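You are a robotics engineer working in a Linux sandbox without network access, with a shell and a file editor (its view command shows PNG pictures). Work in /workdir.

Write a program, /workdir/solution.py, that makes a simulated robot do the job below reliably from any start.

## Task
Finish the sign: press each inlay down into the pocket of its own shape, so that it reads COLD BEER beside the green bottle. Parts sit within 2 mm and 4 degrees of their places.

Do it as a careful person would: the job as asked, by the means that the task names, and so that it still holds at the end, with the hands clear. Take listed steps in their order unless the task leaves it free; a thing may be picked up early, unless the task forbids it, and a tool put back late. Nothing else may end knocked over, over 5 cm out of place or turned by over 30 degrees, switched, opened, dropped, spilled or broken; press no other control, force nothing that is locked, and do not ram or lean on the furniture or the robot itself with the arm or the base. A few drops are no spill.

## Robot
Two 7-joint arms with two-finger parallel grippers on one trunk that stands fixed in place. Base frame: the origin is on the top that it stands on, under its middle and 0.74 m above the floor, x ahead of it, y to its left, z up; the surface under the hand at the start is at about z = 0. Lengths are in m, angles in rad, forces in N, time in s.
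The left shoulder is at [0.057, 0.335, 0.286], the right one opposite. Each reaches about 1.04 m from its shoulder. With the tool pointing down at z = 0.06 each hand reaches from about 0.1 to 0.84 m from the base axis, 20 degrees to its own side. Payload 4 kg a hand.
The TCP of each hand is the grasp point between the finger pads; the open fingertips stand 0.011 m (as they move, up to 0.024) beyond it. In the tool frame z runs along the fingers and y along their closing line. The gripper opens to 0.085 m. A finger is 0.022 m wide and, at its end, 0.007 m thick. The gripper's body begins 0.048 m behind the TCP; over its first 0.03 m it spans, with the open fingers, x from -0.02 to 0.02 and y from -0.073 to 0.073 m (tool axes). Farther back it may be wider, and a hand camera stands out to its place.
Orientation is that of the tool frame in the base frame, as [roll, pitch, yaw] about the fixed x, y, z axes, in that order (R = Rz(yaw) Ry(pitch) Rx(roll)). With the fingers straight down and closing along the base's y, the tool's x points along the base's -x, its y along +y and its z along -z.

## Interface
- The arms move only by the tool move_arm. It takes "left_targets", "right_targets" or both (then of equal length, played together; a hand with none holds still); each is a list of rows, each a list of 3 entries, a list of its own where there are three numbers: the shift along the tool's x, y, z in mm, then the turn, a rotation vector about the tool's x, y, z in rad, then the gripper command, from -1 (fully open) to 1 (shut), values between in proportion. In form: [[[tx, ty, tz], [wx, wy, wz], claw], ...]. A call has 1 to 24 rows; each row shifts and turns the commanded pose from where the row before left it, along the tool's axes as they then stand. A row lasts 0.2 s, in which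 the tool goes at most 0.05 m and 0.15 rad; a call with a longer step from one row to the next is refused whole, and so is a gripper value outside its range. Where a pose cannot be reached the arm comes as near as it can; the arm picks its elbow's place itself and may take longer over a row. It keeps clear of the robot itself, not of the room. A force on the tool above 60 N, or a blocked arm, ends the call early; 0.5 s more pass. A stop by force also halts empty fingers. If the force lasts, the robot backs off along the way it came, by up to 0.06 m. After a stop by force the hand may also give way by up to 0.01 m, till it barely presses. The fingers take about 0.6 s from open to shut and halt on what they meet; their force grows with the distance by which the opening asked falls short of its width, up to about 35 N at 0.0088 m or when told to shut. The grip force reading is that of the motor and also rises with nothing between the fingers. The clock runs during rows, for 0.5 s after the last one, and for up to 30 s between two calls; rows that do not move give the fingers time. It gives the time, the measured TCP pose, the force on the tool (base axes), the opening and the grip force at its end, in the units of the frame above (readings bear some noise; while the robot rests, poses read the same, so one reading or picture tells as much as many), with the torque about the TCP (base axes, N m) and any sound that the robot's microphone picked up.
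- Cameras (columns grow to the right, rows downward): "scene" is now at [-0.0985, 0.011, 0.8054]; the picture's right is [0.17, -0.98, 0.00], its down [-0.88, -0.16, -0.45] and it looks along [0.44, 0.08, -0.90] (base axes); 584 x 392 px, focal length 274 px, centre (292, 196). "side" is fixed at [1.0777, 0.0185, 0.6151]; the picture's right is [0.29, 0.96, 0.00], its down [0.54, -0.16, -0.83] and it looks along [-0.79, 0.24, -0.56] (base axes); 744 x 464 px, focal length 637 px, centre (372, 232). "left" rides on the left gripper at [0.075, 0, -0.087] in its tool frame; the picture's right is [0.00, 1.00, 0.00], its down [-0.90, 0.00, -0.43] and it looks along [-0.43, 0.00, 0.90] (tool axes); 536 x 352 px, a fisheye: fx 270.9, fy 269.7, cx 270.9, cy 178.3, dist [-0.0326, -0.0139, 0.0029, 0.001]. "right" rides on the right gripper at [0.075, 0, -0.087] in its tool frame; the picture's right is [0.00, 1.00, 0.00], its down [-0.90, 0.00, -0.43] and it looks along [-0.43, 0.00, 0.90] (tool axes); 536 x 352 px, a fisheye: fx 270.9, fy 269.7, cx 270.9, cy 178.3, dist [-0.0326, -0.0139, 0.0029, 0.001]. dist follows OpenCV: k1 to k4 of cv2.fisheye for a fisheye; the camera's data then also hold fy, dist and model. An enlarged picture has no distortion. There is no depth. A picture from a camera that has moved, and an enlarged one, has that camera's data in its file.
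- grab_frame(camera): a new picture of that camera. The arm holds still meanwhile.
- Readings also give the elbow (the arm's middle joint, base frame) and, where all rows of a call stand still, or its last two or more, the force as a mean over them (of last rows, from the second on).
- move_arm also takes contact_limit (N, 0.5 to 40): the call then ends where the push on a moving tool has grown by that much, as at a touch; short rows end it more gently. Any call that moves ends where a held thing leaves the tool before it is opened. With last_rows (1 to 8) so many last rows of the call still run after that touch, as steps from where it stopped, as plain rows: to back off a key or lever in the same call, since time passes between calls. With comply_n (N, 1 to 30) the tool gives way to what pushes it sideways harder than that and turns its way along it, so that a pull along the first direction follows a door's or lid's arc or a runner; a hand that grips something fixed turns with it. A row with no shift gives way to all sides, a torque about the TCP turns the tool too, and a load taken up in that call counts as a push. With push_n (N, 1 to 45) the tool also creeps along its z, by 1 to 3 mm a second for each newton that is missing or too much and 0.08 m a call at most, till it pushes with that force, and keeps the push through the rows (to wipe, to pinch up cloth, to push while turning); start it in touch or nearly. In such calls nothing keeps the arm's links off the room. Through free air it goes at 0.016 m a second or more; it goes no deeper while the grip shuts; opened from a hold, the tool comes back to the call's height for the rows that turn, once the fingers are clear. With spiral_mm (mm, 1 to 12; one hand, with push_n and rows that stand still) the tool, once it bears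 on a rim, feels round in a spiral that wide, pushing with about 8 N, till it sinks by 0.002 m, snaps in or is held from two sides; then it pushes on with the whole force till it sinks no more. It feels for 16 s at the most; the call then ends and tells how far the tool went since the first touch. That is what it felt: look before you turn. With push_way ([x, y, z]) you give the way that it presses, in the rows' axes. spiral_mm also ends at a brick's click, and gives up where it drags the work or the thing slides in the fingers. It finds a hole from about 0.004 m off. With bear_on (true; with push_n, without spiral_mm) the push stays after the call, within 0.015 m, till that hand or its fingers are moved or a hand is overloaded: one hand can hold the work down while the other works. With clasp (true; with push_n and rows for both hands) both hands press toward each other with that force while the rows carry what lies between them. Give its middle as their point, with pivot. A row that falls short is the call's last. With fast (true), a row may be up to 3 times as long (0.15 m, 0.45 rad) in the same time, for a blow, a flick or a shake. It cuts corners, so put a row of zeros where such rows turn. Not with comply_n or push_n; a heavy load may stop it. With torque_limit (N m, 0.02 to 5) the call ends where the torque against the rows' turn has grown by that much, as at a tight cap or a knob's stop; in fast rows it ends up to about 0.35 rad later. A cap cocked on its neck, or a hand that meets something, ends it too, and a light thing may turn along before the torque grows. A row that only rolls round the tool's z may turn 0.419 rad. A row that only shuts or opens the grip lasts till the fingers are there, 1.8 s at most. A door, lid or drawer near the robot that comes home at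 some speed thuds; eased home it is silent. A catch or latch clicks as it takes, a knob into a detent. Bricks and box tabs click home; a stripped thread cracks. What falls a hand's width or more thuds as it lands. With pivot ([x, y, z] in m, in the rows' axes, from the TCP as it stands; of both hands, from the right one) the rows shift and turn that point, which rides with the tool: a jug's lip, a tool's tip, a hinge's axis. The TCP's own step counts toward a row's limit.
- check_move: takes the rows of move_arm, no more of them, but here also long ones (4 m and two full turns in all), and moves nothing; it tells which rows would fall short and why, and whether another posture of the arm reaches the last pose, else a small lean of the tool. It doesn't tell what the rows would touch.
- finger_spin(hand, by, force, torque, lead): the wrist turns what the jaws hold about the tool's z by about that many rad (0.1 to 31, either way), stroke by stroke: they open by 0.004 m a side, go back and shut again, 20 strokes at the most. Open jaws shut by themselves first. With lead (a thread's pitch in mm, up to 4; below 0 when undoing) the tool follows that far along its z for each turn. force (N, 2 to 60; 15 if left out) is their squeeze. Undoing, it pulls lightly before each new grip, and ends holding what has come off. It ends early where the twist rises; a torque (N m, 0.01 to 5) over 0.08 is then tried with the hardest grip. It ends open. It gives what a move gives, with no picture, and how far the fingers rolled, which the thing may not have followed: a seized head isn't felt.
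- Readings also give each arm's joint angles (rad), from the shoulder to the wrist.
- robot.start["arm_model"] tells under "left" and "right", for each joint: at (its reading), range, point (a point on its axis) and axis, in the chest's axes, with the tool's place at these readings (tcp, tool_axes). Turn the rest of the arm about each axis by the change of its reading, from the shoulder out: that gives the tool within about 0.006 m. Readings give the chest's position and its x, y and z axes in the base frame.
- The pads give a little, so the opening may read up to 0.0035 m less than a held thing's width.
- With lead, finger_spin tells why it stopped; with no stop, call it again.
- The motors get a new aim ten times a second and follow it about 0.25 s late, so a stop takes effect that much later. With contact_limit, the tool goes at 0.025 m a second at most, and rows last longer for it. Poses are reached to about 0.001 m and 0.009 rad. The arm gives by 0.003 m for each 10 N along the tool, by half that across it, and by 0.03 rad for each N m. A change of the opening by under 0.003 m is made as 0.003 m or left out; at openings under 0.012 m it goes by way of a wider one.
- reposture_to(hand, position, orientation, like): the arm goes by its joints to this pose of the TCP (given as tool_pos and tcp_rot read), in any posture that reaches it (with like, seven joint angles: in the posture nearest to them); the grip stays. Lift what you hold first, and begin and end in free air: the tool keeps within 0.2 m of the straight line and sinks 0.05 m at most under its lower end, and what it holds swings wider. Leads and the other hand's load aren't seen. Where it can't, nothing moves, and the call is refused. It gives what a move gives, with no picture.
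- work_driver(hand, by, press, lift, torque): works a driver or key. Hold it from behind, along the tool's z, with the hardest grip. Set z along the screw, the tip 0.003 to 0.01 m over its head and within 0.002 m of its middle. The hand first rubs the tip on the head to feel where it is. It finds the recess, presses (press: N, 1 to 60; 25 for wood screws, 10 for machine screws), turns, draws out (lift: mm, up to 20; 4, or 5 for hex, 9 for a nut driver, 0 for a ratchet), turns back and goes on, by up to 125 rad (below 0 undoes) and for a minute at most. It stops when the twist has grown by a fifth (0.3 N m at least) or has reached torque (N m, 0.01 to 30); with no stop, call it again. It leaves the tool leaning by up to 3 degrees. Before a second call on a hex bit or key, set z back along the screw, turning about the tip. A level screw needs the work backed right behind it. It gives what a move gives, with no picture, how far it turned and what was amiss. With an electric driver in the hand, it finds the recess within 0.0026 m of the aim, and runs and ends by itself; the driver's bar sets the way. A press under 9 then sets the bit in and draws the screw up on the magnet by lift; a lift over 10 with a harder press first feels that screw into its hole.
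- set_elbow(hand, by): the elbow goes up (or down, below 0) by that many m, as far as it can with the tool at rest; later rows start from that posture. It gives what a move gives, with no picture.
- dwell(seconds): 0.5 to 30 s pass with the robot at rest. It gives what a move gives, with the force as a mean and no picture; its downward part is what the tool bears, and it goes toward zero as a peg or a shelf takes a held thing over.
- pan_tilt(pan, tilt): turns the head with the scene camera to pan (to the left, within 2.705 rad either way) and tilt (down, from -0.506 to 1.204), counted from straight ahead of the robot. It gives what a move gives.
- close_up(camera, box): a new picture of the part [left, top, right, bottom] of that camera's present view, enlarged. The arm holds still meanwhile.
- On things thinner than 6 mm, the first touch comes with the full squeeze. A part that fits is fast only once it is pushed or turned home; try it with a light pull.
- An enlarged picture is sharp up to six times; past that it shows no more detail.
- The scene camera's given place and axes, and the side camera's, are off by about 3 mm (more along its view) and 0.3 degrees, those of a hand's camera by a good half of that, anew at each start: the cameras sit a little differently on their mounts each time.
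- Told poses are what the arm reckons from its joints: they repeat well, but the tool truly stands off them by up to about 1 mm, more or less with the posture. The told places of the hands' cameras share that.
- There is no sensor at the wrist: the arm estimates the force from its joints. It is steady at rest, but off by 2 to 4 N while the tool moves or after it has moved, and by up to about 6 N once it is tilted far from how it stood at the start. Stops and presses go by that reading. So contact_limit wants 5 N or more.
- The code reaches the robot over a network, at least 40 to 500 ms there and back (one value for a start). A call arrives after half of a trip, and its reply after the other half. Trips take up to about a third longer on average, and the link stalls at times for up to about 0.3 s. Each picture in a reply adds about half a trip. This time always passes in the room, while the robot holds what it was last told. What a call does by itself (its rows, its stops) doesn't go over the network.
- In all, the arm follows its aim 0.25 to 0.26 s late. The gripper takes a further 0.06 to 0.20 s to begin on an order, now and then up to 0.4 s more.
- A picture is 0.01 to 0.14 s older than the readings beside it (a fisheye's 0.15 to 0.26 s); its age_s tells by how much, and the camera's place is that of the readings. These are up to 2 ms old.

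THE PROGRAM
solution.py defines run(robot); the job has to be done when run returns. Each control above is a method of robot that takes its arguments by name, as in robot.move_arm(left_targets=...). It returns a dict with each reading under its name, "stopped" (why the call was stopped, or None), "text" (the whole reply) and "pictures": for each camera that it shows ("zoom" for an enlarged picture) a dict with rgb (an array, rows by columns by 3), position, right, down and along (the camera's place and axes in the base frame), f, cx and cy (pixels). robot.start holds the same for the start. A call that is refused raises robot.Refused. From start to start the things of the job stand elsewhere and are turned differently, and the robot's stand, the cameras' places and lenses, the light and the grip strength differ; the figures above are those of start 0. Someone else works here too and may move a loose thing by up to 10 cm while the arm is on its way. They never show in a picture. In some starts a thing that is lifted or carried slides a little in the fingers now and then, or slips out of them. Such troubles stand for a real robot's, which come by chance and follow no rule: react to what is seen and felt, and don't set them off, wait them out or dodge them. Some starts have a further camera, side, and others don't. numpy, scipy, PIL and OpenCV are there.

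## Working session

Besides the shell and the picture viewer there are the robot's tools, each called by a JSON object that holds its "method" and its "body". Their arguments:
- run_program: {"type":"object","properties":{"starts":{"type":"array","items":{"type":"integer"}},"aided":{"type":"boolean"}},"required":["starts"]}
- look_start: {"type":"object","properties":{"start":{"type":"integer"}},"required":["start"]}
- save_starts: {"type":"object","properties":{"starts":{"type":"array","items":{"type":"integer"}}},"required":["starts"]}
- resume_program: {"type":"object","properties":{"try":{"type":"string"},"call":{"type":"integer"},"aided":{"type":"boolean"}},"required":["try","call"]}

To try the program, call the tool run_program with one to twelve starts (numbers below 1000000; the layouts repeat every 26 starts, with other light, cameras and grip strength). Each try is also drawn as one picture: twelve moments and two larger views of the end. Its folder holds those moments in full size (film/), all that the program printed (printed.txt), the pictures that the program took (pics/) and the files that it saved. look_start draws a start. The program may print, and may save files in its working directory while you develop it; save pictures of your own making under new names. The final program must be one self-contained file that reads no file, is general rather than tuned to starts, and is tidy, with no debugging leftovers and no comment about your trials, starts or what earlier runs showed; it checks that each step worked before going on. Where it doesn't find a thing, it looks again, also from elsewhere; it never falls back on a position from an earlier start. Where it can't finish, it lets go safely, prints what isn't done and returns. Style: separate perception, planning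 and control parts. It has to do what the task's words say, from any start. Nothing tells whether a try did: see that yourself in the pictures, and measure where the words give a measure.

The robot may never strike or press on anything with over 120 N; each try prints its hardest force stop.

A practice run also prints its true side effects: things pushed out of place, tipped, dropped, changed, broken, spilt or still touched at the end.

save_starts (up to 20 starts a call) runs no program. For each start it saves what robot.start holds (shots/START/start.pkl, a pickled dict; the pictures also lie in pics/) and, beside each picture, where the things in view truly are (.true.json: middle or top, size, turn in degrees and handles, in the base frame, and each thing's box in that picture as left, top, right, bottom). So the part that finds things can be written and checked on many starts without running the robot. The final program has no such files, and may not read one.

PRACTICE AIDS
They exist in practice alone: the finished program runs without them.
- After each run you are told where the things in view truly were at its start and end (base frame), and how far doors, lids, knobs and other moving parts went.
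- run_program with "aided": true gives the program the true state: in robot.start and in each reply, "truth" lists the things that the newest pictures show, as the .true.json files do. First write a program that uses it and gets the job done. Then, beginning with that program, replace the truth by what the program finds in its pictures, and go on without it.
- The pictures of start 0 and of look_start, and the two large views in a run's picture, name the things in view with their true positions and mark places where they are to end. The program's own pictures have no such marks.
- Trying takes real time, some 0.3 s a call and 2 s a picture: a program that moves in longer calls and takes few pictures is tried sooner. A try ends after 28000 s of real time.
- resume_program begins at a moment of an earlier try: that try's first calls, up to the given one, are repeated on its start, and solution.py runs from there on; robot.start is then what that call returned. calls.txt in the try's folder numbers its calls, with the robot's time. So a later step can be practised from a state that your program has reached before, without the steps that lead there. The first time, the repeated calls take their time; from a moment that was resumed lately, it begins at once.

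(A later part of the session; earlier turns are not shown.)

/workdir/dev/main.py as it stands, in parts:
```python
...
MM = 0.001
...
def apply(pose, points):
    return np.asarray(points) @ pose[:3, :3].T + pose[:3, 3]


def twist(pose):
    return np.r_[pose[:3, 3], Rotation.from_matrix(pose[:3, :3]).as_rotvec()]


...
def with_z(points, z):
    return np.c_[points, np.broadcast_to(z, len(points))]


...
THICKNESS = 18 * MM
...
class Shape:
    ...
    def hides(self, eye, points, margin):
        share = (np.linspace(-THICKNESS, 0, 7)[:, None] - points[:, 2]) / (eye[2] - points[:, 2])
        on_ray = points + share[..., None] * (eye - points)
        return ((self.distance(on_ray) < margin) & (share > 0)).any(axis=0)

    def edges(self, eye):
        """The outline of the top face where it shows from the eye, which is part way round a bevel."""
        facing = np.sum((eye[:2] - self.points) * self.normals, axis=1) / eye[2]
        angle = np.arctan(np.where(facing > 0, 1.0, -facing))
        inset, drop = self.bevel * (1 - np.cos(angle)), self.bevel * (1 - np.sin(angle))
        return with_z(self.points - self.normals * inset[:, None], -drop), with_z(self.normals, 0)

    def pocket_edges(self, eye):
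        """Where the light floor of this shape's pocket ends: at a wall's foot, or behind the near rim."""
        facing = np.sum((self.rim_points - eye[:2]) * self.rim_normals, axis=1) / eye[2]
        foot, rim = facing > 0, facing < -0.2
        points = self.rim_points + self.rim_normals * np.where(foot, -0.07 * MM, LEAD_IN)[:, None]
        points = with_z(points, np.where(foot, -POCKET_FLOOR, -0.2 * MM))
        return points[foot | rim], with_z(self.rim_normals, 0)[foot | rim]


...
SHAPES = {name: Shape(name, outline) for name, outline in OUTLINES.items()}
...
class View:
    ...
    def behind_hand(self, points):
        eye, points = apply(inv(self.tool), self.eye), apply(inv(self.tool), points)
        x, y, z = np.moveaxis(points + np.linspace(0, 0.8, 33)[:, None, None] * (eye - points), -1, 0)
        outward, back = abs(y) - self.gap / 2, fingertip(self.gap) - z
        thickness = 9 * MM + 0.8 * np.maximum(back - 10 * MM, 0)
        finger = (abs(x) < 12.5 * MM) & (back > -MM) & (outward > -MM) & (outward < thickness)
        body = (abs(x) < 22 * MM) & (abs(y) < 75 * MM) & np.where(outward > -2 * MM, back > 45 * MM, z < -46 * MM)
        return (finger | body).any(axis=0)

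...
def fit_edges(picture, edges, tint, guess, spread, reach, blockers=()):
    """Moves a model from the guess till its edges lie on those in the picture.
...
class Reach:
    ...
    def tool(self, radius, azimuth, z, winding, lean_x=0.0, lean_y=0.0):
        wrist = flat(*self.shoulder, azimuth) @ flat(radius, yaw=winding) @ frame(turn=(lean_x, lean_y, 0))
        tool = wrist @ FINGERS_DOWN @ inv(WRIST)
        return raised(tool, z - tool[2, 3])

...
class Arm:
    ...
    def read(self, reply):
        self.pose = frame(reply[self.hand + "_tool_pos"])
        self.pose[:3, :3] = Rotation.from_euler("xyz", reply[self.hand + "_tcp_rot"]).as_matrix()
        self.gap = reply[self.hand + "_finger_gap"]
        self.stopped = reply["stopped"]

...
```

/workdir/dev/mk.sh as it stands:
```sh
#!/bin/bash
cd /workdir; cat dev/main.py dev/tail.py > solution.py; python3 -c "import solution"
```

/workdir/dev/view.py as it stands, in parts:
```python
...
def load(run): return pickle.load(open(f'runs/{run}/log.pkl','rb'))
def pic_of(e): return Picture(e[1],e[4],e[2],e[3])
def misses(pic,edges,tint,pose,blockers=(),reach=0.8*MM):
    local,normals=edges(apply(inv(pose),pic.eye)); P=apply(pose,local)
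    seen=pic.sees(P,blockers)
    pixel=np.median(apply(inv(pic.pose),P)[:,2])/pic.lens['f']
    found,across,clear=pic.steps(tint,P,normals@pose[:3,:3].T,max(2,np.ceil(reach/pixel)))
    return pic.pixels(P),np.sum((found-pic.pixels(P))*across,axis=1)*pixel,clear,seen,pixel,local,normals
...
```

View /workdir/m1.png

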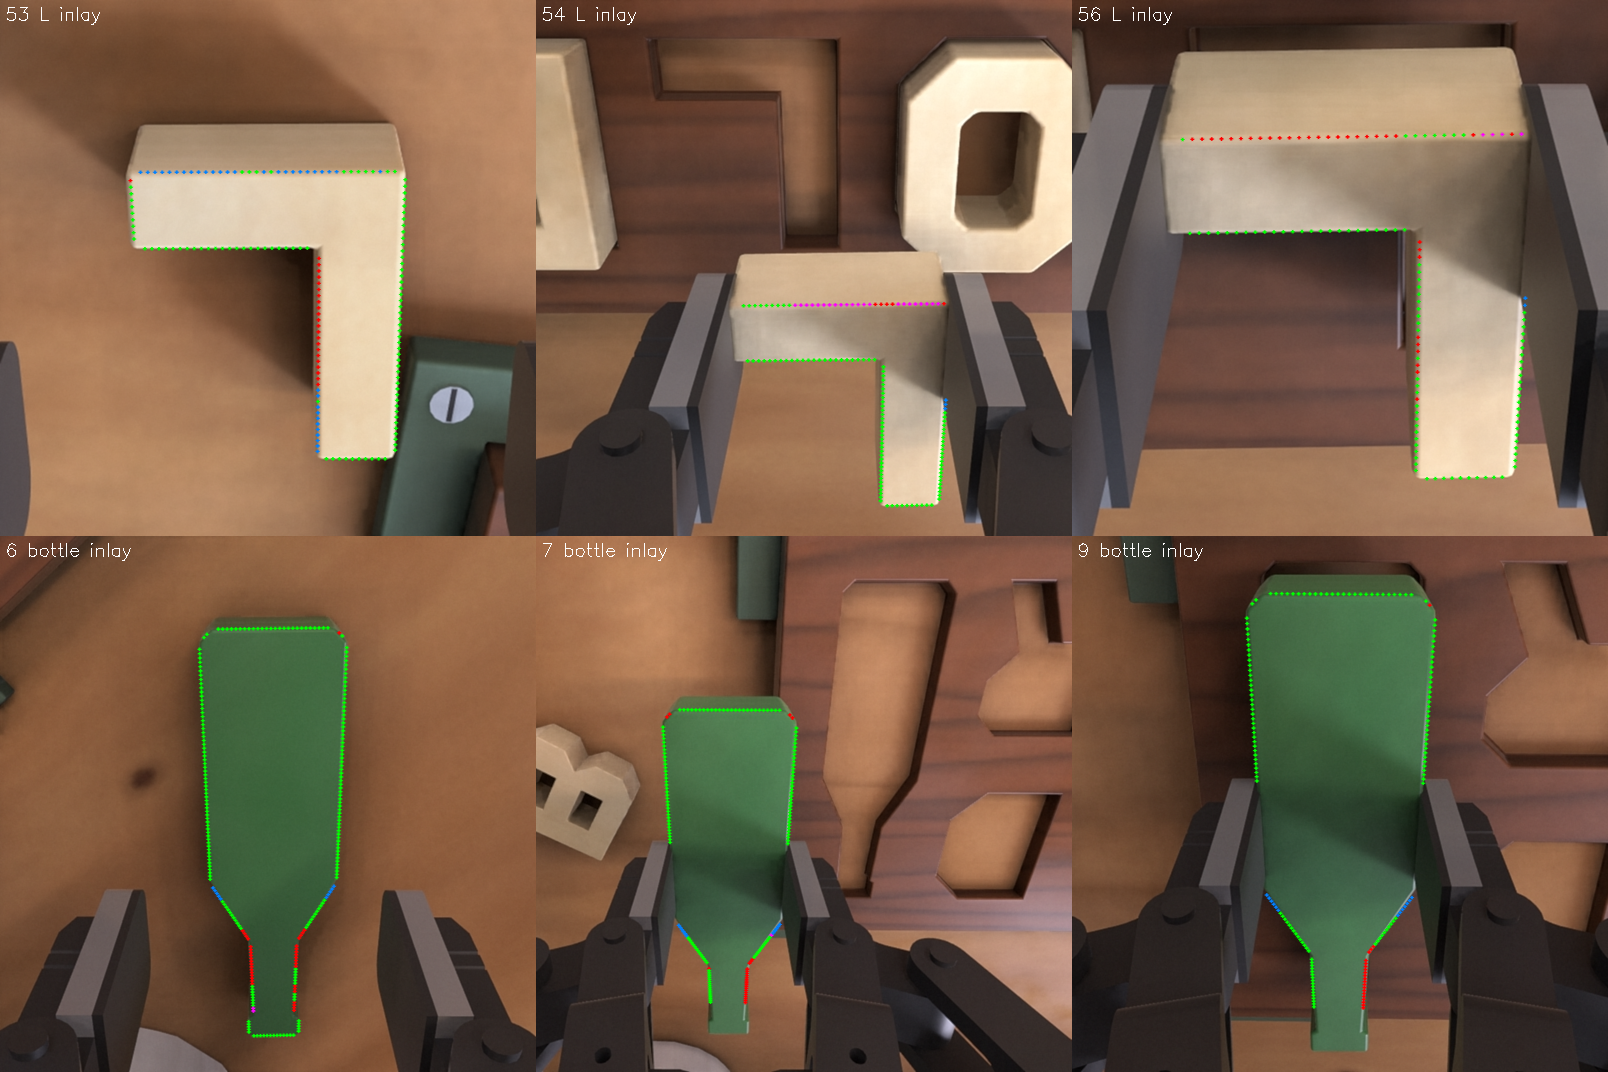

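```bash
cd /workdir; python3 - <<'EOF'
import re
s=open('dev/main.py').read()
old=s[s.index("    def edges(self, eye):"):s.index("    def pocket_edges")]
new='''    def edges(self, eye):
        """The top face's outline and the foot of the sides that face the eye; each lies part way round a bevel."""
        facing = np.sum((eye[:2] - self.points) * self.normals, axis=1) / eye[2]

        def rounded(angle):
            return self.points - self.normals * self.bevel * (1 - np.cos(angle))[:, None], self.bevel * (1 - np.sin(angle))

        inset, drop = rounded(np.arctan(np.where(facing > 0, 1.0, -facing)))
        top = with_z(inset, -drop)
        inset, rise = rounded(np.arctan(abs(facing)))
        foot = with_z(inset, rise - THICKNESS)
        shown = np.r_[(facing <= 0) | (facing > 0.15), (facing > 0) & ~self.hides(eye, foot, -0.3 * MM)]
        return np.vstack([top, foot])[shown], with_z(np.tile(self.normals, (2, 1)), 0)[shown]

'''
s=s.replace(old,new)
s=s.replace("back > 45 * MM, z < -46 * MM)","back > 45 * MM, z < -56 * MM)")
open('dev/main.py','w').write(s)
EOF
cat > dev/t8.py <<'EOF'
from view import *
import sys
runs=sys.argv[1:]
ims=[]
for run in runs:
  L=load(run)
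  for i,e in enumerate(L):
    if e[0]!='inlay': continue
    name,guess,pose,spread=e[5]; sh=SHAPES[name]; pic=pic_of(e)
    f=fit_edges(pic,sh.edges,sh.tint,guess,spread,3*MM)
    q,m,c,s,px,local,n=misses(pic,sh.edges,sh.tint,f.pose)
    foot=local[:,2]<-9*MM
    t=twist(inv(pose)@f.pose) if pose is not None else np.zeros(6)
    print(i,name,'sup %.2f'%f.support,'d',np.r_[t[:3]/MM,t[3:]*1000].round(1),'foot n=%d clear %.2f miss %.2f'%((foot&s).sum(),c[foot&s].mean(),np.median(m[foot&s&c])/MM),'top %.2f'%(np.median(abs(m[~foot&s&c]))/MM))
EOF
cd /workdir; PYTHONPATH=dev python3 dev/t8.py 008_start1 009_start2 2>&1 | grep -v Warn
```

```text
Traceback (most recent call last):
  File "/workdir/dev/t8.py", line 1, in <module>
    from view import *
  File "/workdir/dev/view.py", line 2, in <module>
    from main import *
  File "/workdir/dev/main.py", line 9, in <module>
    import cv2
ModuleNotFoundError: No module named 'cv2'
```

```bash
cd /workdir; python3 dev/t8.py 008_start1 009_start2 2>&1 | grep -v Warn
```

```text
6 bottle sup 0.97 d [ 0.   0.1 -0.1  0.6  9.8  0. ] foot n=30 clear 1.00 miss -0.08 top 0.04
7 bottle sup 0.89 d [-0.1  0.  -0.1 -0.2 -8.8  1.6] foot n=30 clear 1.00 miss -0.04 top 0.05
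9 bottle sup 0.92 d [-0.1  0.1 -0.2 -1.5 -8.4  2. ] foot n=30 clear 1.00 miss -0.06 top 0.07
10 bottle sup 0.90 d [ -0.    0.3  -0.1  -3.  -10.3  -0.2] foot n=30 clear 1.00 miss -0.01 top 0.04
12 E sup 0.96 d [ 0.  -0.   0.1  2.4  0.4 -1.4] foot n=90 clear 0.98 miss -0.08 top 0.03
13 E sup 0.70 d [ 0.2 -0.   0.2  3.5 -3.2 -2.7] foot n=90 clear 0.60 miss -0.01 top 0.02
17 E sup 0.89 d [  0.3   0.    0.4 -11.9 -84.6  -4.5] foot n=86 clear 1.00 miss -0.02 top 0.06
18 E sup 0.92 d [  0.7  -0.1  -1.1  -2.6 -17.2  -1.8] foot n=76 clear 0.89 miss -0.04 top 0.05
20 E sup 0.95 d [  0.7  -0.2  -1.    2.4 -17.    1.2] foot n=76 clear 0.96 miss -0.01 top 0.06
21 E sup 0.89 d [  0.3  -0.    0.7  -4.9 -91.4  -2.4] foot n=86 clear 1.00 miss -0.02 top 0.05
23 E sup 0.99 d [  0.1  -0.    0.    3.  -15.2  -2.2] foot n=82 clear 1.00 miss -0.03 top 0.05
24 E sup 0.91 d [  0.7  -0.   -1.   -9.7 -17.6  -5.3] foot n=78 clear 0.92 miss -0.02 top 0.02
26 E sup 0.96 d [  0.7  -0.1  -1.    0.3 -18.4  -0.6] foot n=78 clear 0.94 miss -0.01 top 0.09
27 E sup 0.85 d [  0.5  -0.   -0.2   1.7 -80.3  -1.5] foot n=88 clear 0.98 miss -0.01 top 0.07
29 O sup 1.00 d [  0.2  -0.   -0.5  -0.8 -13.2  -0.3] foot n=78 clear 1.00 miss -0.08 top 0.03
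30 O sup 0.99 d [ 0.2 -0.  -0.4  1.1 -8.5  1.3] foot n=72 clear 0.97 miss -0.16 top 0.03
32 O sup 1.00 d [ 0.3 -0.  -0.4  1.6 -6.4  0.7] foot n=72 clear 1.00 miss -0.08 top 0.04
33 O sup 0.85 d [  0.3   0.1  -0.7  -3.  -14.5  -2.6] foot n=78 clear 0.99 miss -0.74 top 0.04
35 C sup 0.98 d [ 0.1 -0.  -0.2  0.5 -4.4  0.5] foot n=80 clear 1.00 miss -0.01 top 0.03
36 C sup 0.97 d [ 0.2 -0.  -0.4 -1.5 -7.3 -0.2] foot n=74 clear 0.95 miss -0.02 top 0.03
38 C sup 0.99 d [ 0.2 -0.  -0.3 -1.4 -5.9 -2. ] foot n=74 clear 1.00 miss -0.02 top 0.04
39 C sup 0.76 d [  1.1   0.1  -2.3   1.6 -53.6   1.3] foot n=82 clear 0.96 miss -0.27 top 0.07
41 R sup 0.99 d [ 0.2  0.  -0.3 -0.6 -7.6 -0.4] foot n=83 clear 0.93 miss -0.01 top 0.04
42 R sup 0.95 d [ 0.4 -0.  -0.5 -1.5 -7.5 -1.1] foot n=63 clear 0.87 miss -0.01 top 0.02
44 R sup 0.97 d [ 0.3 -0.  -0.4  0.  -6.2 -0.4] foot n=63 clear 0.89 miss -0.00 top 0.02
45 R sup 0.80 d [  2.7  -0.3  -5.9  34.1 -95.3   9.1] foot n=87 clear 0.95 miss -0.04 top 0.07
47 D sup 0.94 d [-0.  -0.   0.   0.2 -0.4 -0.4] foot n=70 clear 1.00 miss -0.00 top 0.02
48 D sup 0.96 d [  2.   -0.3  -2.    4.6 -22.7   3. ] foot n=46 clear 1.00 miss -0.00 top 0.05
50 D sup 0.97 d [  2.   -0.3  -2.    6.  -22.1   5.9] foot n=46 clear 1.00 miss -0.01 top 0.07
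51 D sup 0.80 d [ 0.  -0.   0.   0.1 -0.2  0.1] foot n=72 clear 0.36 miss -0.32 top 0.01
53 L sup 0.89 d [ -0.   -0.1  -0.1 -15.8 -16.6  -0.7] foot n=62 clear 1.00 miss 0.01 top 0.05
54 L sup 0.64 d [  0.6  -2.    2.4 -22.1   8.8   9.9] foot n=57 clear 0.60 miss 0.01 top 0.02
56 L sup 0.82 d [  0.4  -2.    2.5 -21.  -11.4  -6. ] foot n=58 clear 0.97 miss 0.01 top 0.06
57 L sup 0.95 d [ -0.1   0.7  -0.9  10.6 -11.8  -5.5] foot n=60 clear 1.00 miss 0.01 top 0.03
60 L sup 0.88 d [  0.3   0.1  -0.5  26.1 -13.6  11.2] foot n=46 clear 0.67 miss -0.03 top 0.05
62 L sup 1.00 d [  0.    0.3   0.3 -10.9  -8.2   0.6] foot n=68 clear 0.99 miss 0.01 top 0.02
63 L sup 0.73 d [ -0.6  -0.6  -1.  -42.   75.6 -21.8] foot n=68 clear 0.88 miss -0.03 top 0.13
65 L sup 0.95 d [-0.1 -0.1 -0.3 -5.4 -1.1  0.2] foot n=68 clear 0.87 miss -0.03 top 0.01
66 L sup 0.82 d [ -0.2  -0.7  -1.8 -17.7   4.7   0.1] foot n=68 clear 0.65 miss -0.01 top 0.02
68 B sup 1.00 d [-0.4 -0.  -0.5  3.6  6.1 -1.8] foot n=64 clear 0.98 miss -0.20 top 0.04
69 B sup 0.98 d [-0.6  0.  -0.4 -1.2  4.6  1.2] foot n=48 clear 0.90 miss -0.01 top 0.05
71 B sup 0.98 d [-0.6  0.  -0.5  0.5  4.7 -0.8] foot n=48 clear 0.96 miss -0.02 top 0.04
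72 B sup 0.82 d [-0.   0.  -0.1 -0.2  0.8 -0.1] foot n=62 clear 0.26 miss -0.32 top 0.03
6 E sup 1.00 d [  0.1   0.   -0.1  -0.7 -14.9  -0. ] foot n=84 clear 1.00 miss -0.03 top 0.03
7 E sup 0.96 d [  0.6  -0.   -0.9  -9.2 -13.5  -5.1] foot n=76 clear 0.89 miss -0.01 top 0.06
9 E sup 0.95 d [  0.6  -0.1  -0.8  -1.4 -14.8  -0.5] foot n=76 clear 0.99 miss -0.02 top 0.05
10 E sup 0.87 d [   0.6    0.    -0.2   -0.6 -107.7   -2.9] foot n=88 clear 1.00 miss -0.01 top 0.07
12 E sup 0.97 d [  0.1  -0.    0.    1.  -13.7   0.1] foot n=84 clear 1.00 miss -0.01 top 0.03
13 E sup 0.95 d [  0.6  -0.   -0.9  -8.6 -15.4  -4.7] foot n=75 clear 0.91 miss -0.00 top 0.07
15 E sup 0.98 d [  0.7  -0.1  -1.    7.3 -15.3   4.1] foot n=74 clear 0.92 miss -0.02 top 0.04
16 E sup 0.79 d [  0.3  -0.    0.2   1.2 -62.2  -1.7] foot n=84 clear 1.00 miss -0.05 top 0.06
18 R sup 0.99 d [-0.1 -0.  -0.2  2.7  4.5 -1.4] foot n=74 clear 0.96 miss -0.02 top 0.02
19 R sup 0.95 d [-0.1 -0.  -0.1 -0.1  1.8 -0.9] foot n=58 clear 0.83 miss -0.01 top 0.03
21 R sup 0.94 d [-0.2 -0.  -0.2  0.8  2.8 -1.2] foot n=58 clear 0.83 miss -0.01 top 0.03
22 R sup 0.79 d [-0.  -0.  -0.  -0.6  0.7  0.2] foot n=74 clear 0.28 miss -0.10 top 0.01
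```

```bash
cd /workdir; cat > dev/t9.py <<'EOF'
from view import *
import sys
for run in sys.argv[1:]:
  L=load(run)
  for i,e in enumerate(L):
    if e[0]!='inlay': continue
    name,guess,pose,spread=e[5]; sh=SHAPES[name]; pic=pic_of(e)
    if abs(pose[2,3]-0.030)<0.002: continue
    q,m,c,s,px,local,n=misses(pic,sh.edges,sh.tint,pose,reach=1.5*MM)
    eye=apply(inv(pose),pic.eye); facing=np.sum((eye[:2]-local[:,:2])*n[:,:2],axis=1)/eye[2]
    foot=(local[:,2]<-9*MM)&s&c
    out=[]
    for lo,hi in((0,.1),(.1,.2),(.2,.35),(.35,.5),(.5,.7),(.7,1.5)):
        k=foot&(facing>lo)&(facing<=hi)
        out.append('%5.2f(%2d)'%(np.median(m[k])/MM,k.sum()) if k.sum()>3 else '         ')
    print('%2d %-6s'%(i,name),*out)
EOF
python3 dev/t9.py 008_start1 009_start2 2>&1 | grep -v Warn
```

```text
 6 bottle           -0.13(26)                                        
 7 bottle  0.04( 4)           -0.06(26)                              
 9 bottle  0.18( 4)           -0.07(26)                              
12 E      -0.06(50)                     -0.33(26) -0.34(14)          
13 E                -0.92(47)                      0.07(26)          
18 E                -0.79(28)                     -0.38(46)          
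20 E                -0.14(29)                     -0.35(46)          
23 E      -1.47(33)                     -0.27(46)                    
24 E                -0.83(21)           -0.39(46)                    
26 E                 0.09(29)                     -0.38(46)          
29 O      -0.08( 6) -0.14(22) -0.27(28) -0.31( 4) -0.36(18)          
30 O                          -0.14(22)           -0.33(29) -0.29(18)
32 O                          -0.11(22)           -0.31(32) -0.19(18)
35 C       0.01(24)  0.07(22)           -0.13(32)                    
36 C      -0.00(17)           -0.14(22)           -0.32(32)          
38 C       0.00(18)           -0.08(22)           -0.29(32)          
41 R      -0.48(12)                     -0.16(62) -0.12( 8)          
42 R                                              -0.17(52)          
44 R                                              -0.15(52)          
47 D                                               0.00(54) -0.19(16)
48 D                                                        -0.59(46)
50 D                                                        -0.58(46)
53 L       0.27(26)                      0.22(36)                    
54 L      -1.28(22)                                0.67(33)          
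56 L       0.58(22)                                0.69(36)          
57 L      -0.89(23)                               -0.22(36)          
60 L                                    -0.30(46)                    
62 L       0.05(34)            0.12(10) -0.11(24)                    
63 L                          -0.52( 6)           -0.71(24)          
65 L      -1.50(32)            0.00(10)           -0.14(22)          
68 B                                    -0.23(16) -0.36(32) -0.30(14)
69 B                                              -0.17(16) -0.16(27)
71 B                                              -0.19(16) -0.19(31)
 6 E      -1.60(38)           -0.26(46)                              
 7 E                -0.16(21)                     -0.29(46)          
 9 E                -0.10(22)                     -0.31(46)          
12 E      -0.04(19)           -0.23(46)                              
13 E                -0.16(22)                     -0.32(46)          
15 E                -0.03(28)                     -0.34(46)          
18 R      -0.06( 6)  0.05( 8) -0.07(11) -0.08(29) -0.18(19)          
19 R                          -0.01( 8) -0.01(11) -0.07(29)          
21 R                          -0.02( 8) -0.04(11) -0.09(26) -0.62( 4)
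```

```bash
cd /workdir; grep -n "'L'" -A22 runs/008_start1/printed.txt | grep -v "out of reach" | tail -50 | cut -c1-200
```

```text
220-   !! 333.5 ["left joints allow a turn about the tool's z of: [4.538, -4.014]"]
221-   !! 336.5 ["left joints allow a turn about the tool's z of: [5.411, -3.491]"]
222-   fit L [  0.2   2.2  -1.   25.9 -11.6   4.7] sup 0.78
223-   pocket L [ 1.1  2.5 -0.4 -0.1 -0.1  1.1] sup 0.95
224-   !! 340.0 ["left joints allow a turn about the tool's z of: [5.236, -3.665]"]
225-   fit L [-0.1 -0.1 -0.1  7.2 -6.6  2.2] sup 0.72
226-   !! 342.5 ["left joints allow a turn about the tool's z of: [5.236, -3.665]"]
227-   !! 343.9 ["left joints allow a turn about the tool's z of: [5.236, -3.665]"]
228-   !! 345.3 ["left joints allow a turn about the tool's z of: [5.236, -3.665]"]
229-   !! 346.7 ["left joints allow a turn about the tool's z of: [5.236, -3.665]"]
230-   !! 348.1 ["left joints allow a turn about the tool's z of: [5.236, -3.665]"]
231-   lined [ 0.2 -0.3 20.5 -3.7 -2.5 -3.4] held [ -1.7   0.1   1.6  18.3 -33.1  -6.9]
232-   !! 349.9 ["left joints allow a turn about the tool's z of: [5.236, -3.665]"]
233-   shift -8.5 [-0.3 -0.6 14.3 -4.7 -5.5 -1.3] F [-0.5, -0.6, 8.5]
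234-   !! 352.1 ["left joints allow a turn about the tool's z of: [5.236, -3.665]"]
235-   shift -16.0 [ -0.5  -0.3   7.8  -8.7 -10.5  -0.1] F [-1.5, 1.5, 38.5]
236-   !! 354.0 ["left joints allow a turn about the tool's z of: [5.236, -3.665]"]
--
245:   found [('bottle', 293, 239, 18, 90), ('E', 328, 133, 19, 90), ('E', 327, 80, 19, 90), ('R', 328, 185, 19, 90), ('B', 273, 353, 18, -30), ('D', 256, 185, 19, 89), ('O', 255, 80, 19, 90), ('C', 2
246:PLAN t=366 left ('L', 0, 0) cost 0.0 at [252. 131.  36.] room 11.5 q [-1.066, 0.236, 0.288, 1.792, -0.072, 1.127, -0.696]
247-   !! 375.5 ["left joints allow a turn about the tool's z of: [4.014, -5.236]"]
248-   !! 377.6 ["left joints allow a turn about the tool's z of: [4.014, -5.411]"]
249-   fit L [   0.9    0.2   -1.9 -129.5   -1.9  -57.1] sup 1.00
250:PLAN t=378 left ('L', 1, 3.141592653589793) cost 1.5 at [249. 131.  33.] room 5.5 q [0.229, 0.428, -0.764, 2.297, 0.534, 0.597, 0.141]
251-   !! 382.4 ["left joints allow a turn about the tool's z of: [2.269, -6.283]"]
252-   fit L [ -0.1  -0.2  -0.7 -15.7   1.3   0.8] sup 0.97
253-   !! 384.4 ["left joints allow a turn about the tool's z of: [2.269, -6.283]"]
254-   !! 385.9 ["left joints allow a turn about the tool's z of: [2.269, -6.283]"]
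255-   !! 387.8 ["left joints allow a turn about the tool's z of: [2.269, -6.283]"]
256-   !! 389.3 ["left joints allow a turn about the tool's z of: [2.269, -6.283]"]
257-   !! 391.1 ["left joints allow a turn about the tool's z of: [2.094, -6.283]"]
258-   fit L [  0.7  -0.3  -0.7 -33.5 -17.8  -1.7] sup 0.77
259-   pocket L [ 0.8  1.9 -0.2 -0.   0.   2.2] sup 0.79
260-   !! 394.5 ["left joints allow a turn about the tool's z of: [2.094, -6.283]"]
261-   fit L [ -0.2   0.2  -0.3 -33.2  16.    7.2] sup 0.94
262-   !! 396.5 ["left joints allow a turn about the tool's z of: [1.92, -6.283]"]
263-   lined [ 0.1 -0.2 19.9 -1.8  1.7 -1.7] held [  0.8   0.6  -0.1  -1.7 -66.8  -4.9]
264-   !! 398.1 ["left joints allow a turn about the tool's z of: [1.92, -6.283]"]
265-   shift -7.9 [-0.1 -0.4 12.5 -1.8  1.7 -1.7] F [0.8, -0.1, 3.5]
266-   !! 400.3 ["left joints allow a turn about the tool's z of: [1.92, -6.283]"]
267-   shift -16.0 [ -0.2  -0.6   9.3 -14.8  -1.4   0.1] F [-2.7, 5.2, 44.7]
268-   !! 402.1 ["left joints allow a turn about the tool's z of: [1.92, -6.283]"]
269-   shift 16.0 [-0.4 -1.  11.9 -1.8  1.7 -0.7] F [-0.2, -0.1, 1.2]
270-   !! 403.6 ["left joints allow a turn about the tool's z of: [1.92, -6.283]"]
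271-   !! 405.6 ["left joints allow a turn about the tool's z of: [2.269, -6.283]"]
272-   fit L [ 0.4 -0.6  0.3 -7.3 -7.8  2.8] sup 0.99
--
303:   found [('bottle', 294, 239, 18, 90), ('E', 329, 132, 19, 90), ('E', 328, 79, 19, 90), ('B', 329, 27, 19, 90), ('R', 329, 184, 19, 91), ('D', 256, 184, 19, 90), ('O', 256, 79, 19, 89), ('C', 256
304-All inlays are in their pockets.
305-clock 468.3 cpu 20
```

```bash
cd /workdir; python3 - <<'EOF'
s=open('dev/main.py').read()
old=s[s.index("    def edges(self, eye):"):s.index("    def pocket_edges")]
new='''    def facing(self, eye):
        """How much of its side shows at each point of the outline, for each m of thickness."""
        return np.sum((eye[:2] - self.points) * self.normals, axis=1) / eye[2]

    def round_bevel(self, angle):
        """The outline, and its depth under the face, where the bevel has turned that far from the side."""
        return self.points - self.normals * self.bevel * (1 - np.cos(angle))[:, None], self.bevel * (1 - np.sin(angle))

    def edges(self, eye):
        """The outline of the top face, except where it can't be told from the foot of its side."""
        facing = self.facing(eye)
        points, depth = self.round_bevel(np.arctan(np.where(facing > 0, 1.0, -facing)))
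        distinct = abs(facing - 0.06) > 0.06
        return with_z(points, -depth)[distinct], with_z(self.normals, 0)[distinct]

    def edges_and_foot(self, eye):
        facing = self.facing(eye)
        points, depth = self.round_bevel(np.arctan(facing))
        foot = with_z(points, depth + 0.6 * self.bevel + 0.3 * MM - THICKNESS)
        shown = (facing > 0.2) & ~self.hides(eye, foot, -0.3 * MM)
        top, normals = self.edges(eye)
        return np.vstack([top, foot[shown]]), np.vstack([normals, with_z(self.normals, 0)[shown]])

'''
s=s.replace(old,new)
open('dev/main.py','w').write(s)
EOF
cat > dev/t8.py <<'EOF'
from view import *
import sys
runs=sys.argv[1:]
def mm(T): t=twist(T); return np.r_[t[:3]/MM,t[3:]*1000].round(1)
for run in runs:
  L=load(run); first=None
  for i,e in enumerate(L):
    if e[0]!='inlay': continue
    name,guess,pose,spread=e[5]; sh=SHAPES[name]; pic=pic_of(e)
    if spread[2]>0.005: first=None; continue
    if first is None: first=inv(pic.tool)@guess
    g=pic.tool@first
    a=fit_edges(pic,sh.edges,sh.tint,g,spread,3*MM)
    f=fit_edges(pic,sh.edges_and_foot,sh.tint,g,spread,3*MM)
    print('%2d %-6s'%(i,name),'old',mm(inv(g)@pose),'top %.2f'%a.support,mm(inv(g)@a.pose),'foot %.2f'%f.support,mm(inv(g)@f.pose))
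EOF
python3 dev/t8.py 008_start1 009_start2 2>&1 | grep -v Warn
```

```text
 7 bottle old [ 0.4  0.1 -0.2 10.2 14.5 -2.8] top 0.86 [ 0.3  0.1 -0.2  9.5  4.3 -1.2] foot 0.89 [ 0.3  0.1 -0.3  9.8  3.1 -1.1]
 9 bottle old [-0.   0.1 -0.3 10.  22.3 -2.1] top 0.90 [-0.1  0.1 -0.4  7.9  5.3 -0.3] foot 0.91 [-0.1  0.1 -0.5  8.   6.5 -0.4]
13 E      old [ -0.1  -0.3   0.3   2.  -21.6  -1.8] top 0.83 [ -0.1  -0.3   0.3   2.  -21.6  -1.7] foot 0.82 [  0.4  -0.3   0.9   9.3 -26.8  -9. ]
18 E      old [  0.5   0.3  -0.8   2.7 -12.7  -4.2] top 0.95 [  0.5   0.3  -0.8   2.7 -12.7  -4.2] foot 0.96 [  0.8   0.4  -1.2  -0.3 -18.2  -6.2]
20 E      old [  0.5   0.6  -1.    1.9 -10.4  -6.9] top 0.96 [ 0.5  0.6 -1.   1.8 -9.3 -6.9] foot 0.97 [  0.7   0.7  -1.3  -1.5 -15.2  -8.8]
24 E      old [  0.3   0.4  -1.3   6.4 -41.7   6. ] top 0.98 [  0.4   0.4  -1.3   5.9 -42.1   5.6] foot 0.98 [  0.6   0.4  -1.7   2.8 -48.5   3.3]
26 E      old [  0.3   0.7  -1.5   5.3 -37.8   4.9] top 0.98 [  0.3   0.7  -1.5   4.4 -36.5   4.8] foot 0.99 [  0.6   0.8  -1.9  -0.7 -44.    1.5]
30 O      old [ 0.9  0.7 -0.2 -2.  -8.1 -2.5] top 0.97 [ 0.9  0.7 -0.2 -2.  -8.1 -2.5] foot 0.98 [ 0.9  0.7 -0.3 -1.9 -8.2 -3.6]
32 O      old [ 1.   0.8 -0.4 -3.9 -8.8 -1.6] top 0.97 [ 0.9  0.8 -0.3 -3.6 -7.5 -1. ] foot 0.98 [ 0.9  0.8 -0.3 -3.3 -6.6 -1.3]
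36 C      old [  0.    0.9  -0.2  -4.3 -15.9   0.1] top 0.99 [  0.    0.9  -0.2  -4.7 -15.1  -1.2] foot 0.98 [  0.1   0.9  -0.3  -4.5 -17.8  -0.1]
38 C      old [ -0.4   0.9  -0.4  -3.8 -20.9   0.6] top 0.98 [ -0.5   0.9  -0.2  -4.2 -16.5  -1.5] foot 0.99 [ -0.4   0.9  -0.3  -4.5 -18.2  -0.8]
42 R      old [ 0.9  0.6  1.   2.9 -7.3  7.5] top 1.00 [ 0.9  0.6  0.9  3.  -8.4  7.6] foot 0.96 [ 1.   0.6  0.9  2.3 -9.3  7. ]
44 R      old [ 1.1  0.7  0.8  2.8 -7.4  8.7] top 1.00 [ 1.1  0.6  0.8  2.9 -7.6  8.8] foot 0.96 [ 1.1  0.7  0.7  2.1 -8.1  8. ]
48 D      old [ 1.2  0.8  0.3 -4.9 -7.9 11.2] top 0.96 [ 1.2  0.8  0.3 -4.9 -7.9 11.2] foot 0.96 [  2.1   0.7  -0.5  -0.2 -17.5  14.3]
50 D      old [ 1.3  0.7  0.4 -7.3 -7.9  5.6] top 0.96 [ 1.2  0.7  0.5 -7.6 -7.   4.9] foot 0.94 [  2.1   0.6  -0.3  -3.2 -16.5  10.1]
54 L      old [  0.2   2.2  -1.   25.9 -11.6   4.7] top 0.71 [ 0.7  0.7  0.7  7.7 -2.3 12.6] foot 0.67 [ 0.9 -0.7  2.3 -6.1 -2.2 15.3]
56 L      old [  0.1   2.1  -1.1  33.1 -18.3   6.9] top 0.78 [ 0.5  0.1  1.3  6.3 -8.9 11.9] foot 0.83 [ 0.7 -0.7  2.2 -3.7 -5.8 13.5]
63 L      old [  0.7  -0.3  -0.7 -33.5 -17.8  -1.7] top 0.80 [  1.8   1.1   1.8 -24.1   5.   21. ] foot 0.86 [  0.9  -0.2  -0.5 -62.6  18.6   3.7]
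65 L      old [  0.5  -0.1  -0.9 -66.8  -1.7   4.9] top 0.79 [  1.5   1.5   2.3 -11.6 -11.9  15.2] foot 0.97 [  0.6   0.1  -0.5 -56.6   2.1   2.6]
69 B      old [ 1.3  0.7  0.3 -5.2 -6.2 -0.1] top 1.00 [ 1.3  0.7  0.3 -5.2 -6.2 -0.1] foot 0.98 [ 1.4  0.7  0.3 -5.6 -6.2 -0.4]
71 B      old [ 1.4  0.8  0.2 -6.  -9.7  2.8] top 0.98 [ 1.3  0.8  0.2 -4.8 -9.1  1.8] foot 0.98 [ 1.3  0.8  0.2 -4.5 -8.3  0.8]
 7 E      old [ -2.1   0.6   0.2  -3.8 -11.6  10.7] top 0.96 [ -2.1   0.6   0.2  -3.8 -11.6  10.7] foot 0.97 [ -2.    0.6   0.   -3.2 -13.5  10.5]
 9 E      old [-1.8  0.4 -0.1 -4.9 -9.1  8.1] top 0.99 [-1.8  0.4 -0.1 -5.  -8.9  8. ] foot 0.99 [ -1.6   0.4  -0.3  -6.7 -12.1   6.9]
13 E      old [ 0.8  0.  -0.5  6.  -5.8 -3.9] top 0.98 [ 0.8  0.  -0.5  6.  -5.8 -3.9] foot 0.99 [ 0.9  0.  -0.7  5.  -9.  -4.8]
15 E      old [ 0.4  0.1 -0.   4.4 -4.9 -5.7] top 0.99 [ 0.4  0.1  0.   4.4 -4.7 -5.7] foot 0.99 [ 0.6  0.1 -0.2  2.1 -8.5 -7.3]
19 R      old [-1.8  0.1 -0.6  3.9 -2.5  4.7] top 1.00 [-1.8  0.1 -0.6  3.9 -2.5  4.7] foot 0.96 [-1.6  0.1 -0.4  3.2 -4.7  4.9]
21 R      old [-2.1  0.2 -0.3  1.9 -3.6 -1.4] top 1.00 [-2.1  0.2 -0.3  1.3 -3.9 -1.3] foot 0.95 [-2.   0.2 -0.1  1.6 -5.1 -1.2]
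```

```bash
cd /workdir; cat > dev/t8.py <<'EOF'
from view import *
import sys
runs=sys.argv[1:]
def mm(T): t=twist(T); return np.r_[t[:3]/MM,t[3:]*1000].round(1)
for run in runs:
  L=load(run); first=None
  for i,e in enumerate(L):
    if e[0]!='inlay': continue
    name,guess,pose,spread=e[5]; sh=SHAPES[name]; pic=pic_of(e)
    if spread[2]>0.005: first=None; continue
    if first is None: first=inv(pic.tool)@guess
    g=pic.tool@first
    if name not in 'LDEbottle': continue
    ax=abs(first[1,:3]).argmax()
    sp=[1.5*MM,1.5*MM,1*MM,0.015,0.015,0.006]; sp[3+1-ax]=0.002; sp[ax]=0.7*MM
    a=fit_edges(pic,sh.edges,sh.tint,g,sp,3*MM)
    f=fit_edges(pic,sh.edges_and_foot,sh.tint,g,sp,3*MM)
    print('%2d %-6s'%(i,name),'top %.2f'%a.support,mm(inv(g)@a.pose),'foot %.2f'%f.support,mm(inv(g)@f.pose))
EOF
python3 dev/t8.py 008_start1  2>&1 | grep -v Warn;  python3 dev/view.py 008_start1 60 62 63 65 48 13
```

```text
 7 bottle top 0.85 [ 0.3  0.1 -0.2  9.3  0.  -0.9] foot 0.91 [ 0.3  0.1 -0.3  9.6  0.  -0.9]
 9 bottle top 0.90 [-0.2  0.1 -0.4  7.8  0.1 -0.4] foot 0.91 [-0.1  0.1 -0.4  7.9  0.1 -0.6]
13 E      top 0.83 [ -0.2  -0.4   0.1  -0.  -17.9  -0.4] foot 0.73 [ 0.6 -0.3  0.6 -0.  -2.1  0. ]
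18 E      top 0.95 [  0.5   0.4  -0.7   0.4 -10.3  -4.6] foot 0.96 [  0.7   0.4  -1.1   0.3 -16.8  -4.6]
20 E      top 0.97 [ 0.4  0.7 -0.8  0.4 -6.9 -6.2] foot 0.97 [  0.7   0.7  -1.2   0.3 -13.5  -6.1]
24 E      top 0.94 [ -0.1   0.5  -0.7  -0.1 -31.6   0.9] foot 0.99 [  0.6   0.5  -1.7   0.1 -47.4   1.3]
26 E      top 0.91 [ -0.4   0.7  -0.4   0.  -20.    0.8] foot 0.99 [  0.6   0.7  -1.8  -0.  -42.3   1.8]
48 D      top 0.95 [ 1.3  0.7  0.3 -0.8 -5.9  5.4] foot 0.94 [  1.9   0.7  -0.3  -0.7 -14.5   8.6]
50 D      top 0.92 [ 1.4  0.6  0.4 -0.4 -4.3  1.9] foot 0.92 [  1.9   0.6  -0.1  -0.6 -11.7   5.6]
54 L      top 0.71 [ 0.5  1.   0.3  4.4 -0.1  3. ] foot 0.76 [ 0.7 -0.1  1.6 -6.1 -0.2  4. ]
56 L      top 0.84 [ 0.3  0.4  0.6 10.9  0.   0.6] foot 0.88 [ 0.4 -0.   1.1  5.4  0.   1.1]
63 L      top 0.70 [  1.    0.3   0.3 -12.1  -0.   -2.9] foot 0.55 [  1.    0.3   0.3 -11.8  -0.1  -3.6]
65 L      top 0.76 [  1.    0.8   1.2 -24.2   0.1  -1.4] foot 0.70 [ 0.8 -0.3  0.2 -7.7  0.1 -2.6]
```

View /workdir/m1.png

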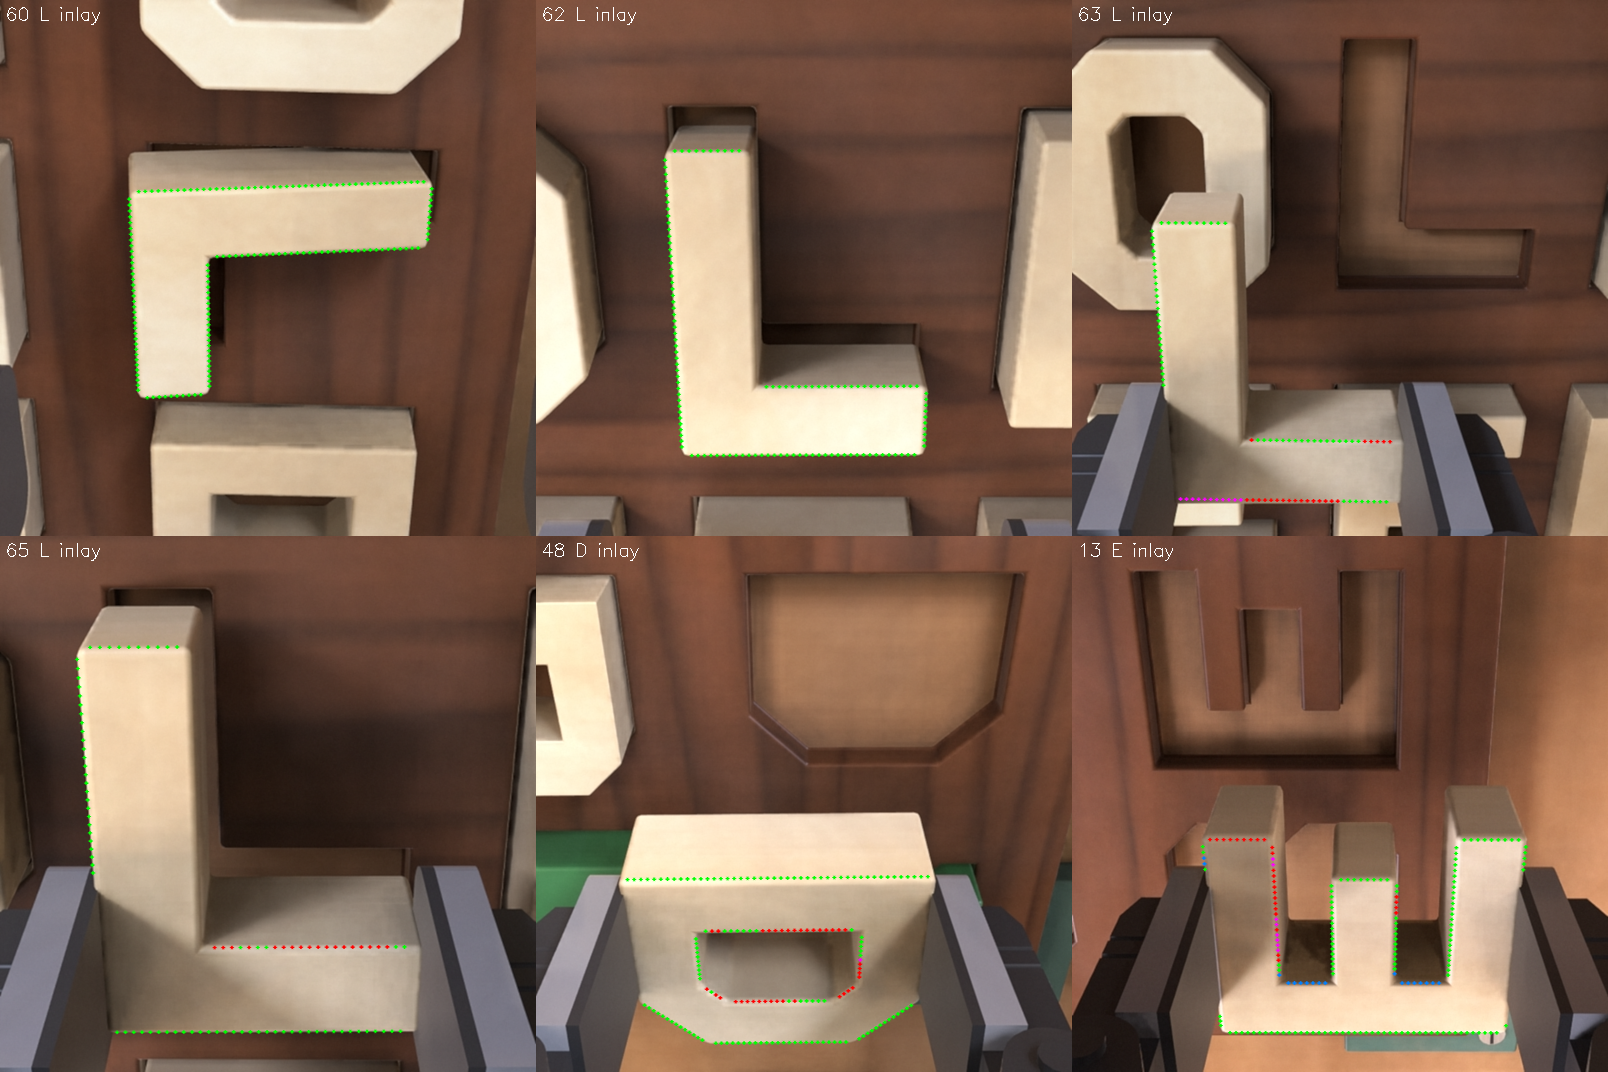

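```bash
cd /workdir; cat > dev/t10.py <<'EOF'
from view import *
L=load('008_start1')
sh=SHAPES['bottle']
for i in (6,10):
    e=L[i]; pic=pic_of(e); name,guess,pose,spread=e[5]
    pose=fit_edges(pic,sh.edges,sh.tint,pose,spread,1*MM).pose
    q,m,c,s,px,local,n=misses(pic,sh.edges,sh.tint,pose,reach=1.2*MM)
    P=(local[:,:2]+n[:,:2]*m[:,None]+sh.half)/MM
    k=s&c&((P[:,1]>58)|(P[:,1]<5)&(abs(P[:,0]-17)>13))
    print(i,[(round(abs(x-17),1),round(y,1)) for x,y in P[k][::2].tolist()])
EOF
python3 dev/t10.py
```

```text
6 [(16.9, 4.5), (17.1, 59.5), (17.1, 61.5), (17.0, 63.5), (16.9, 65.5), (15.6, 68.9), (14.7, 70.7), (13.8, 72.5), (12.9, 74.3), (12.0, 76.0), (11.0, 77.8), (10.2, 79.6), (9.3, 81.4), (8.4, 83.2), (7.5, 85.0), (6.8, 88.5), (6.7, 90.5), (6.7, 92.5), (6.7, 94.5), (6.5, 96.5), (6.5, 98.5), (6.5, 100.5), (6.3, 102.5), (6.1, 104.5), (6.1, 106.5), (6.0, 108.5), (7.2, 110.5), (7.5, 115.5), (7.5, 117.5), (6.0, 120.1), (4.0, 120.1), (2.0, 120.1), (0.0, 120.0), (2.0, 120.0), (4.0, 120.0), (6.0, 120.0), (7.4, 117.5), (7.4, 115.5), (7.1, 110.5), (6.9, 108.5), (6.2, 106.5), (6.3, 104.5), (6.4, 102.5), (6.4, 100.5), (6.4, 98.5), (6.5, 96.5), (6.6, 94.5), (6.6, 92.5), (6.7, 90.5), (6.8, 88.5), (7.4, 85.0), (8.3, 83.2), (9.2, 81.4), (10.1, 79.6), (11.1, 77.8), (12.0, 76.0), (12.9, 74.3), (13.8, 72.5), (14.7, 70.7), (15.6, 68.9), (17.0, 65.5), (17.0, 63.5), (17.0, 61.5), (16.9, 59.5), (17.0, 4.5)]
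10 [(17.0, 4.5), (17.0, 59.5), (17.0, 61.5), (17.0, 63.5), (16.9, 65.5), (15.6, 68.9), (14.7, 70.7), (13.8, 72.5), (12.9, 74.3), (12.0, 76.1), (11.1, 77.8), (10.2, 79.6), (9.3, 81.4), (8.3, 83.2), (7.5, 85.0), (6.8, 88.5), (6.7, 90.5), (6.6, 92.5), (6.6, 94.5), (6.5, 96.5), (6.4, 98.5), (6.4, 100.5), (6.2, 102.5), (6.2, 104.5), (6.0, 106.5), (6.0, 108.5), (6.0, 110.5), (7.4, 115.5), (7.5, 117.5), (6.0, 120.0), (4.0, 120.0), (2.0, 120.0), (0.0, 120.0), (2.0, 120.0), (4.0, 119.9), (6.0, 120.0), (7.5, 117.5), (7.5, 115.5), (7.2, 110.5), (7.2, 108.5), (7.2, 106.5), (7.2, 104.5), (6.4, 102.5), (6.4, 100.5), (6.5, 98.5), (6.6, 96.5), (6.7, 94.5), (6.7, 92.5), (6.8, 90.5), (6.9, 88.5), (7.4, 84.9), (8.3, 83.2), (9.2, 81.4), (10.1, 79.6), (11.0, 77.8), (11.9, 76.0), (12.8, 74.2), (13.7, 72.4), (14.6, 70.6), (15.5, 68.8), (17.0, 65.5), (17.1, 63.5), (17.0, 61.5), (17.0, 59.5), (17.0, 4.5)]
```

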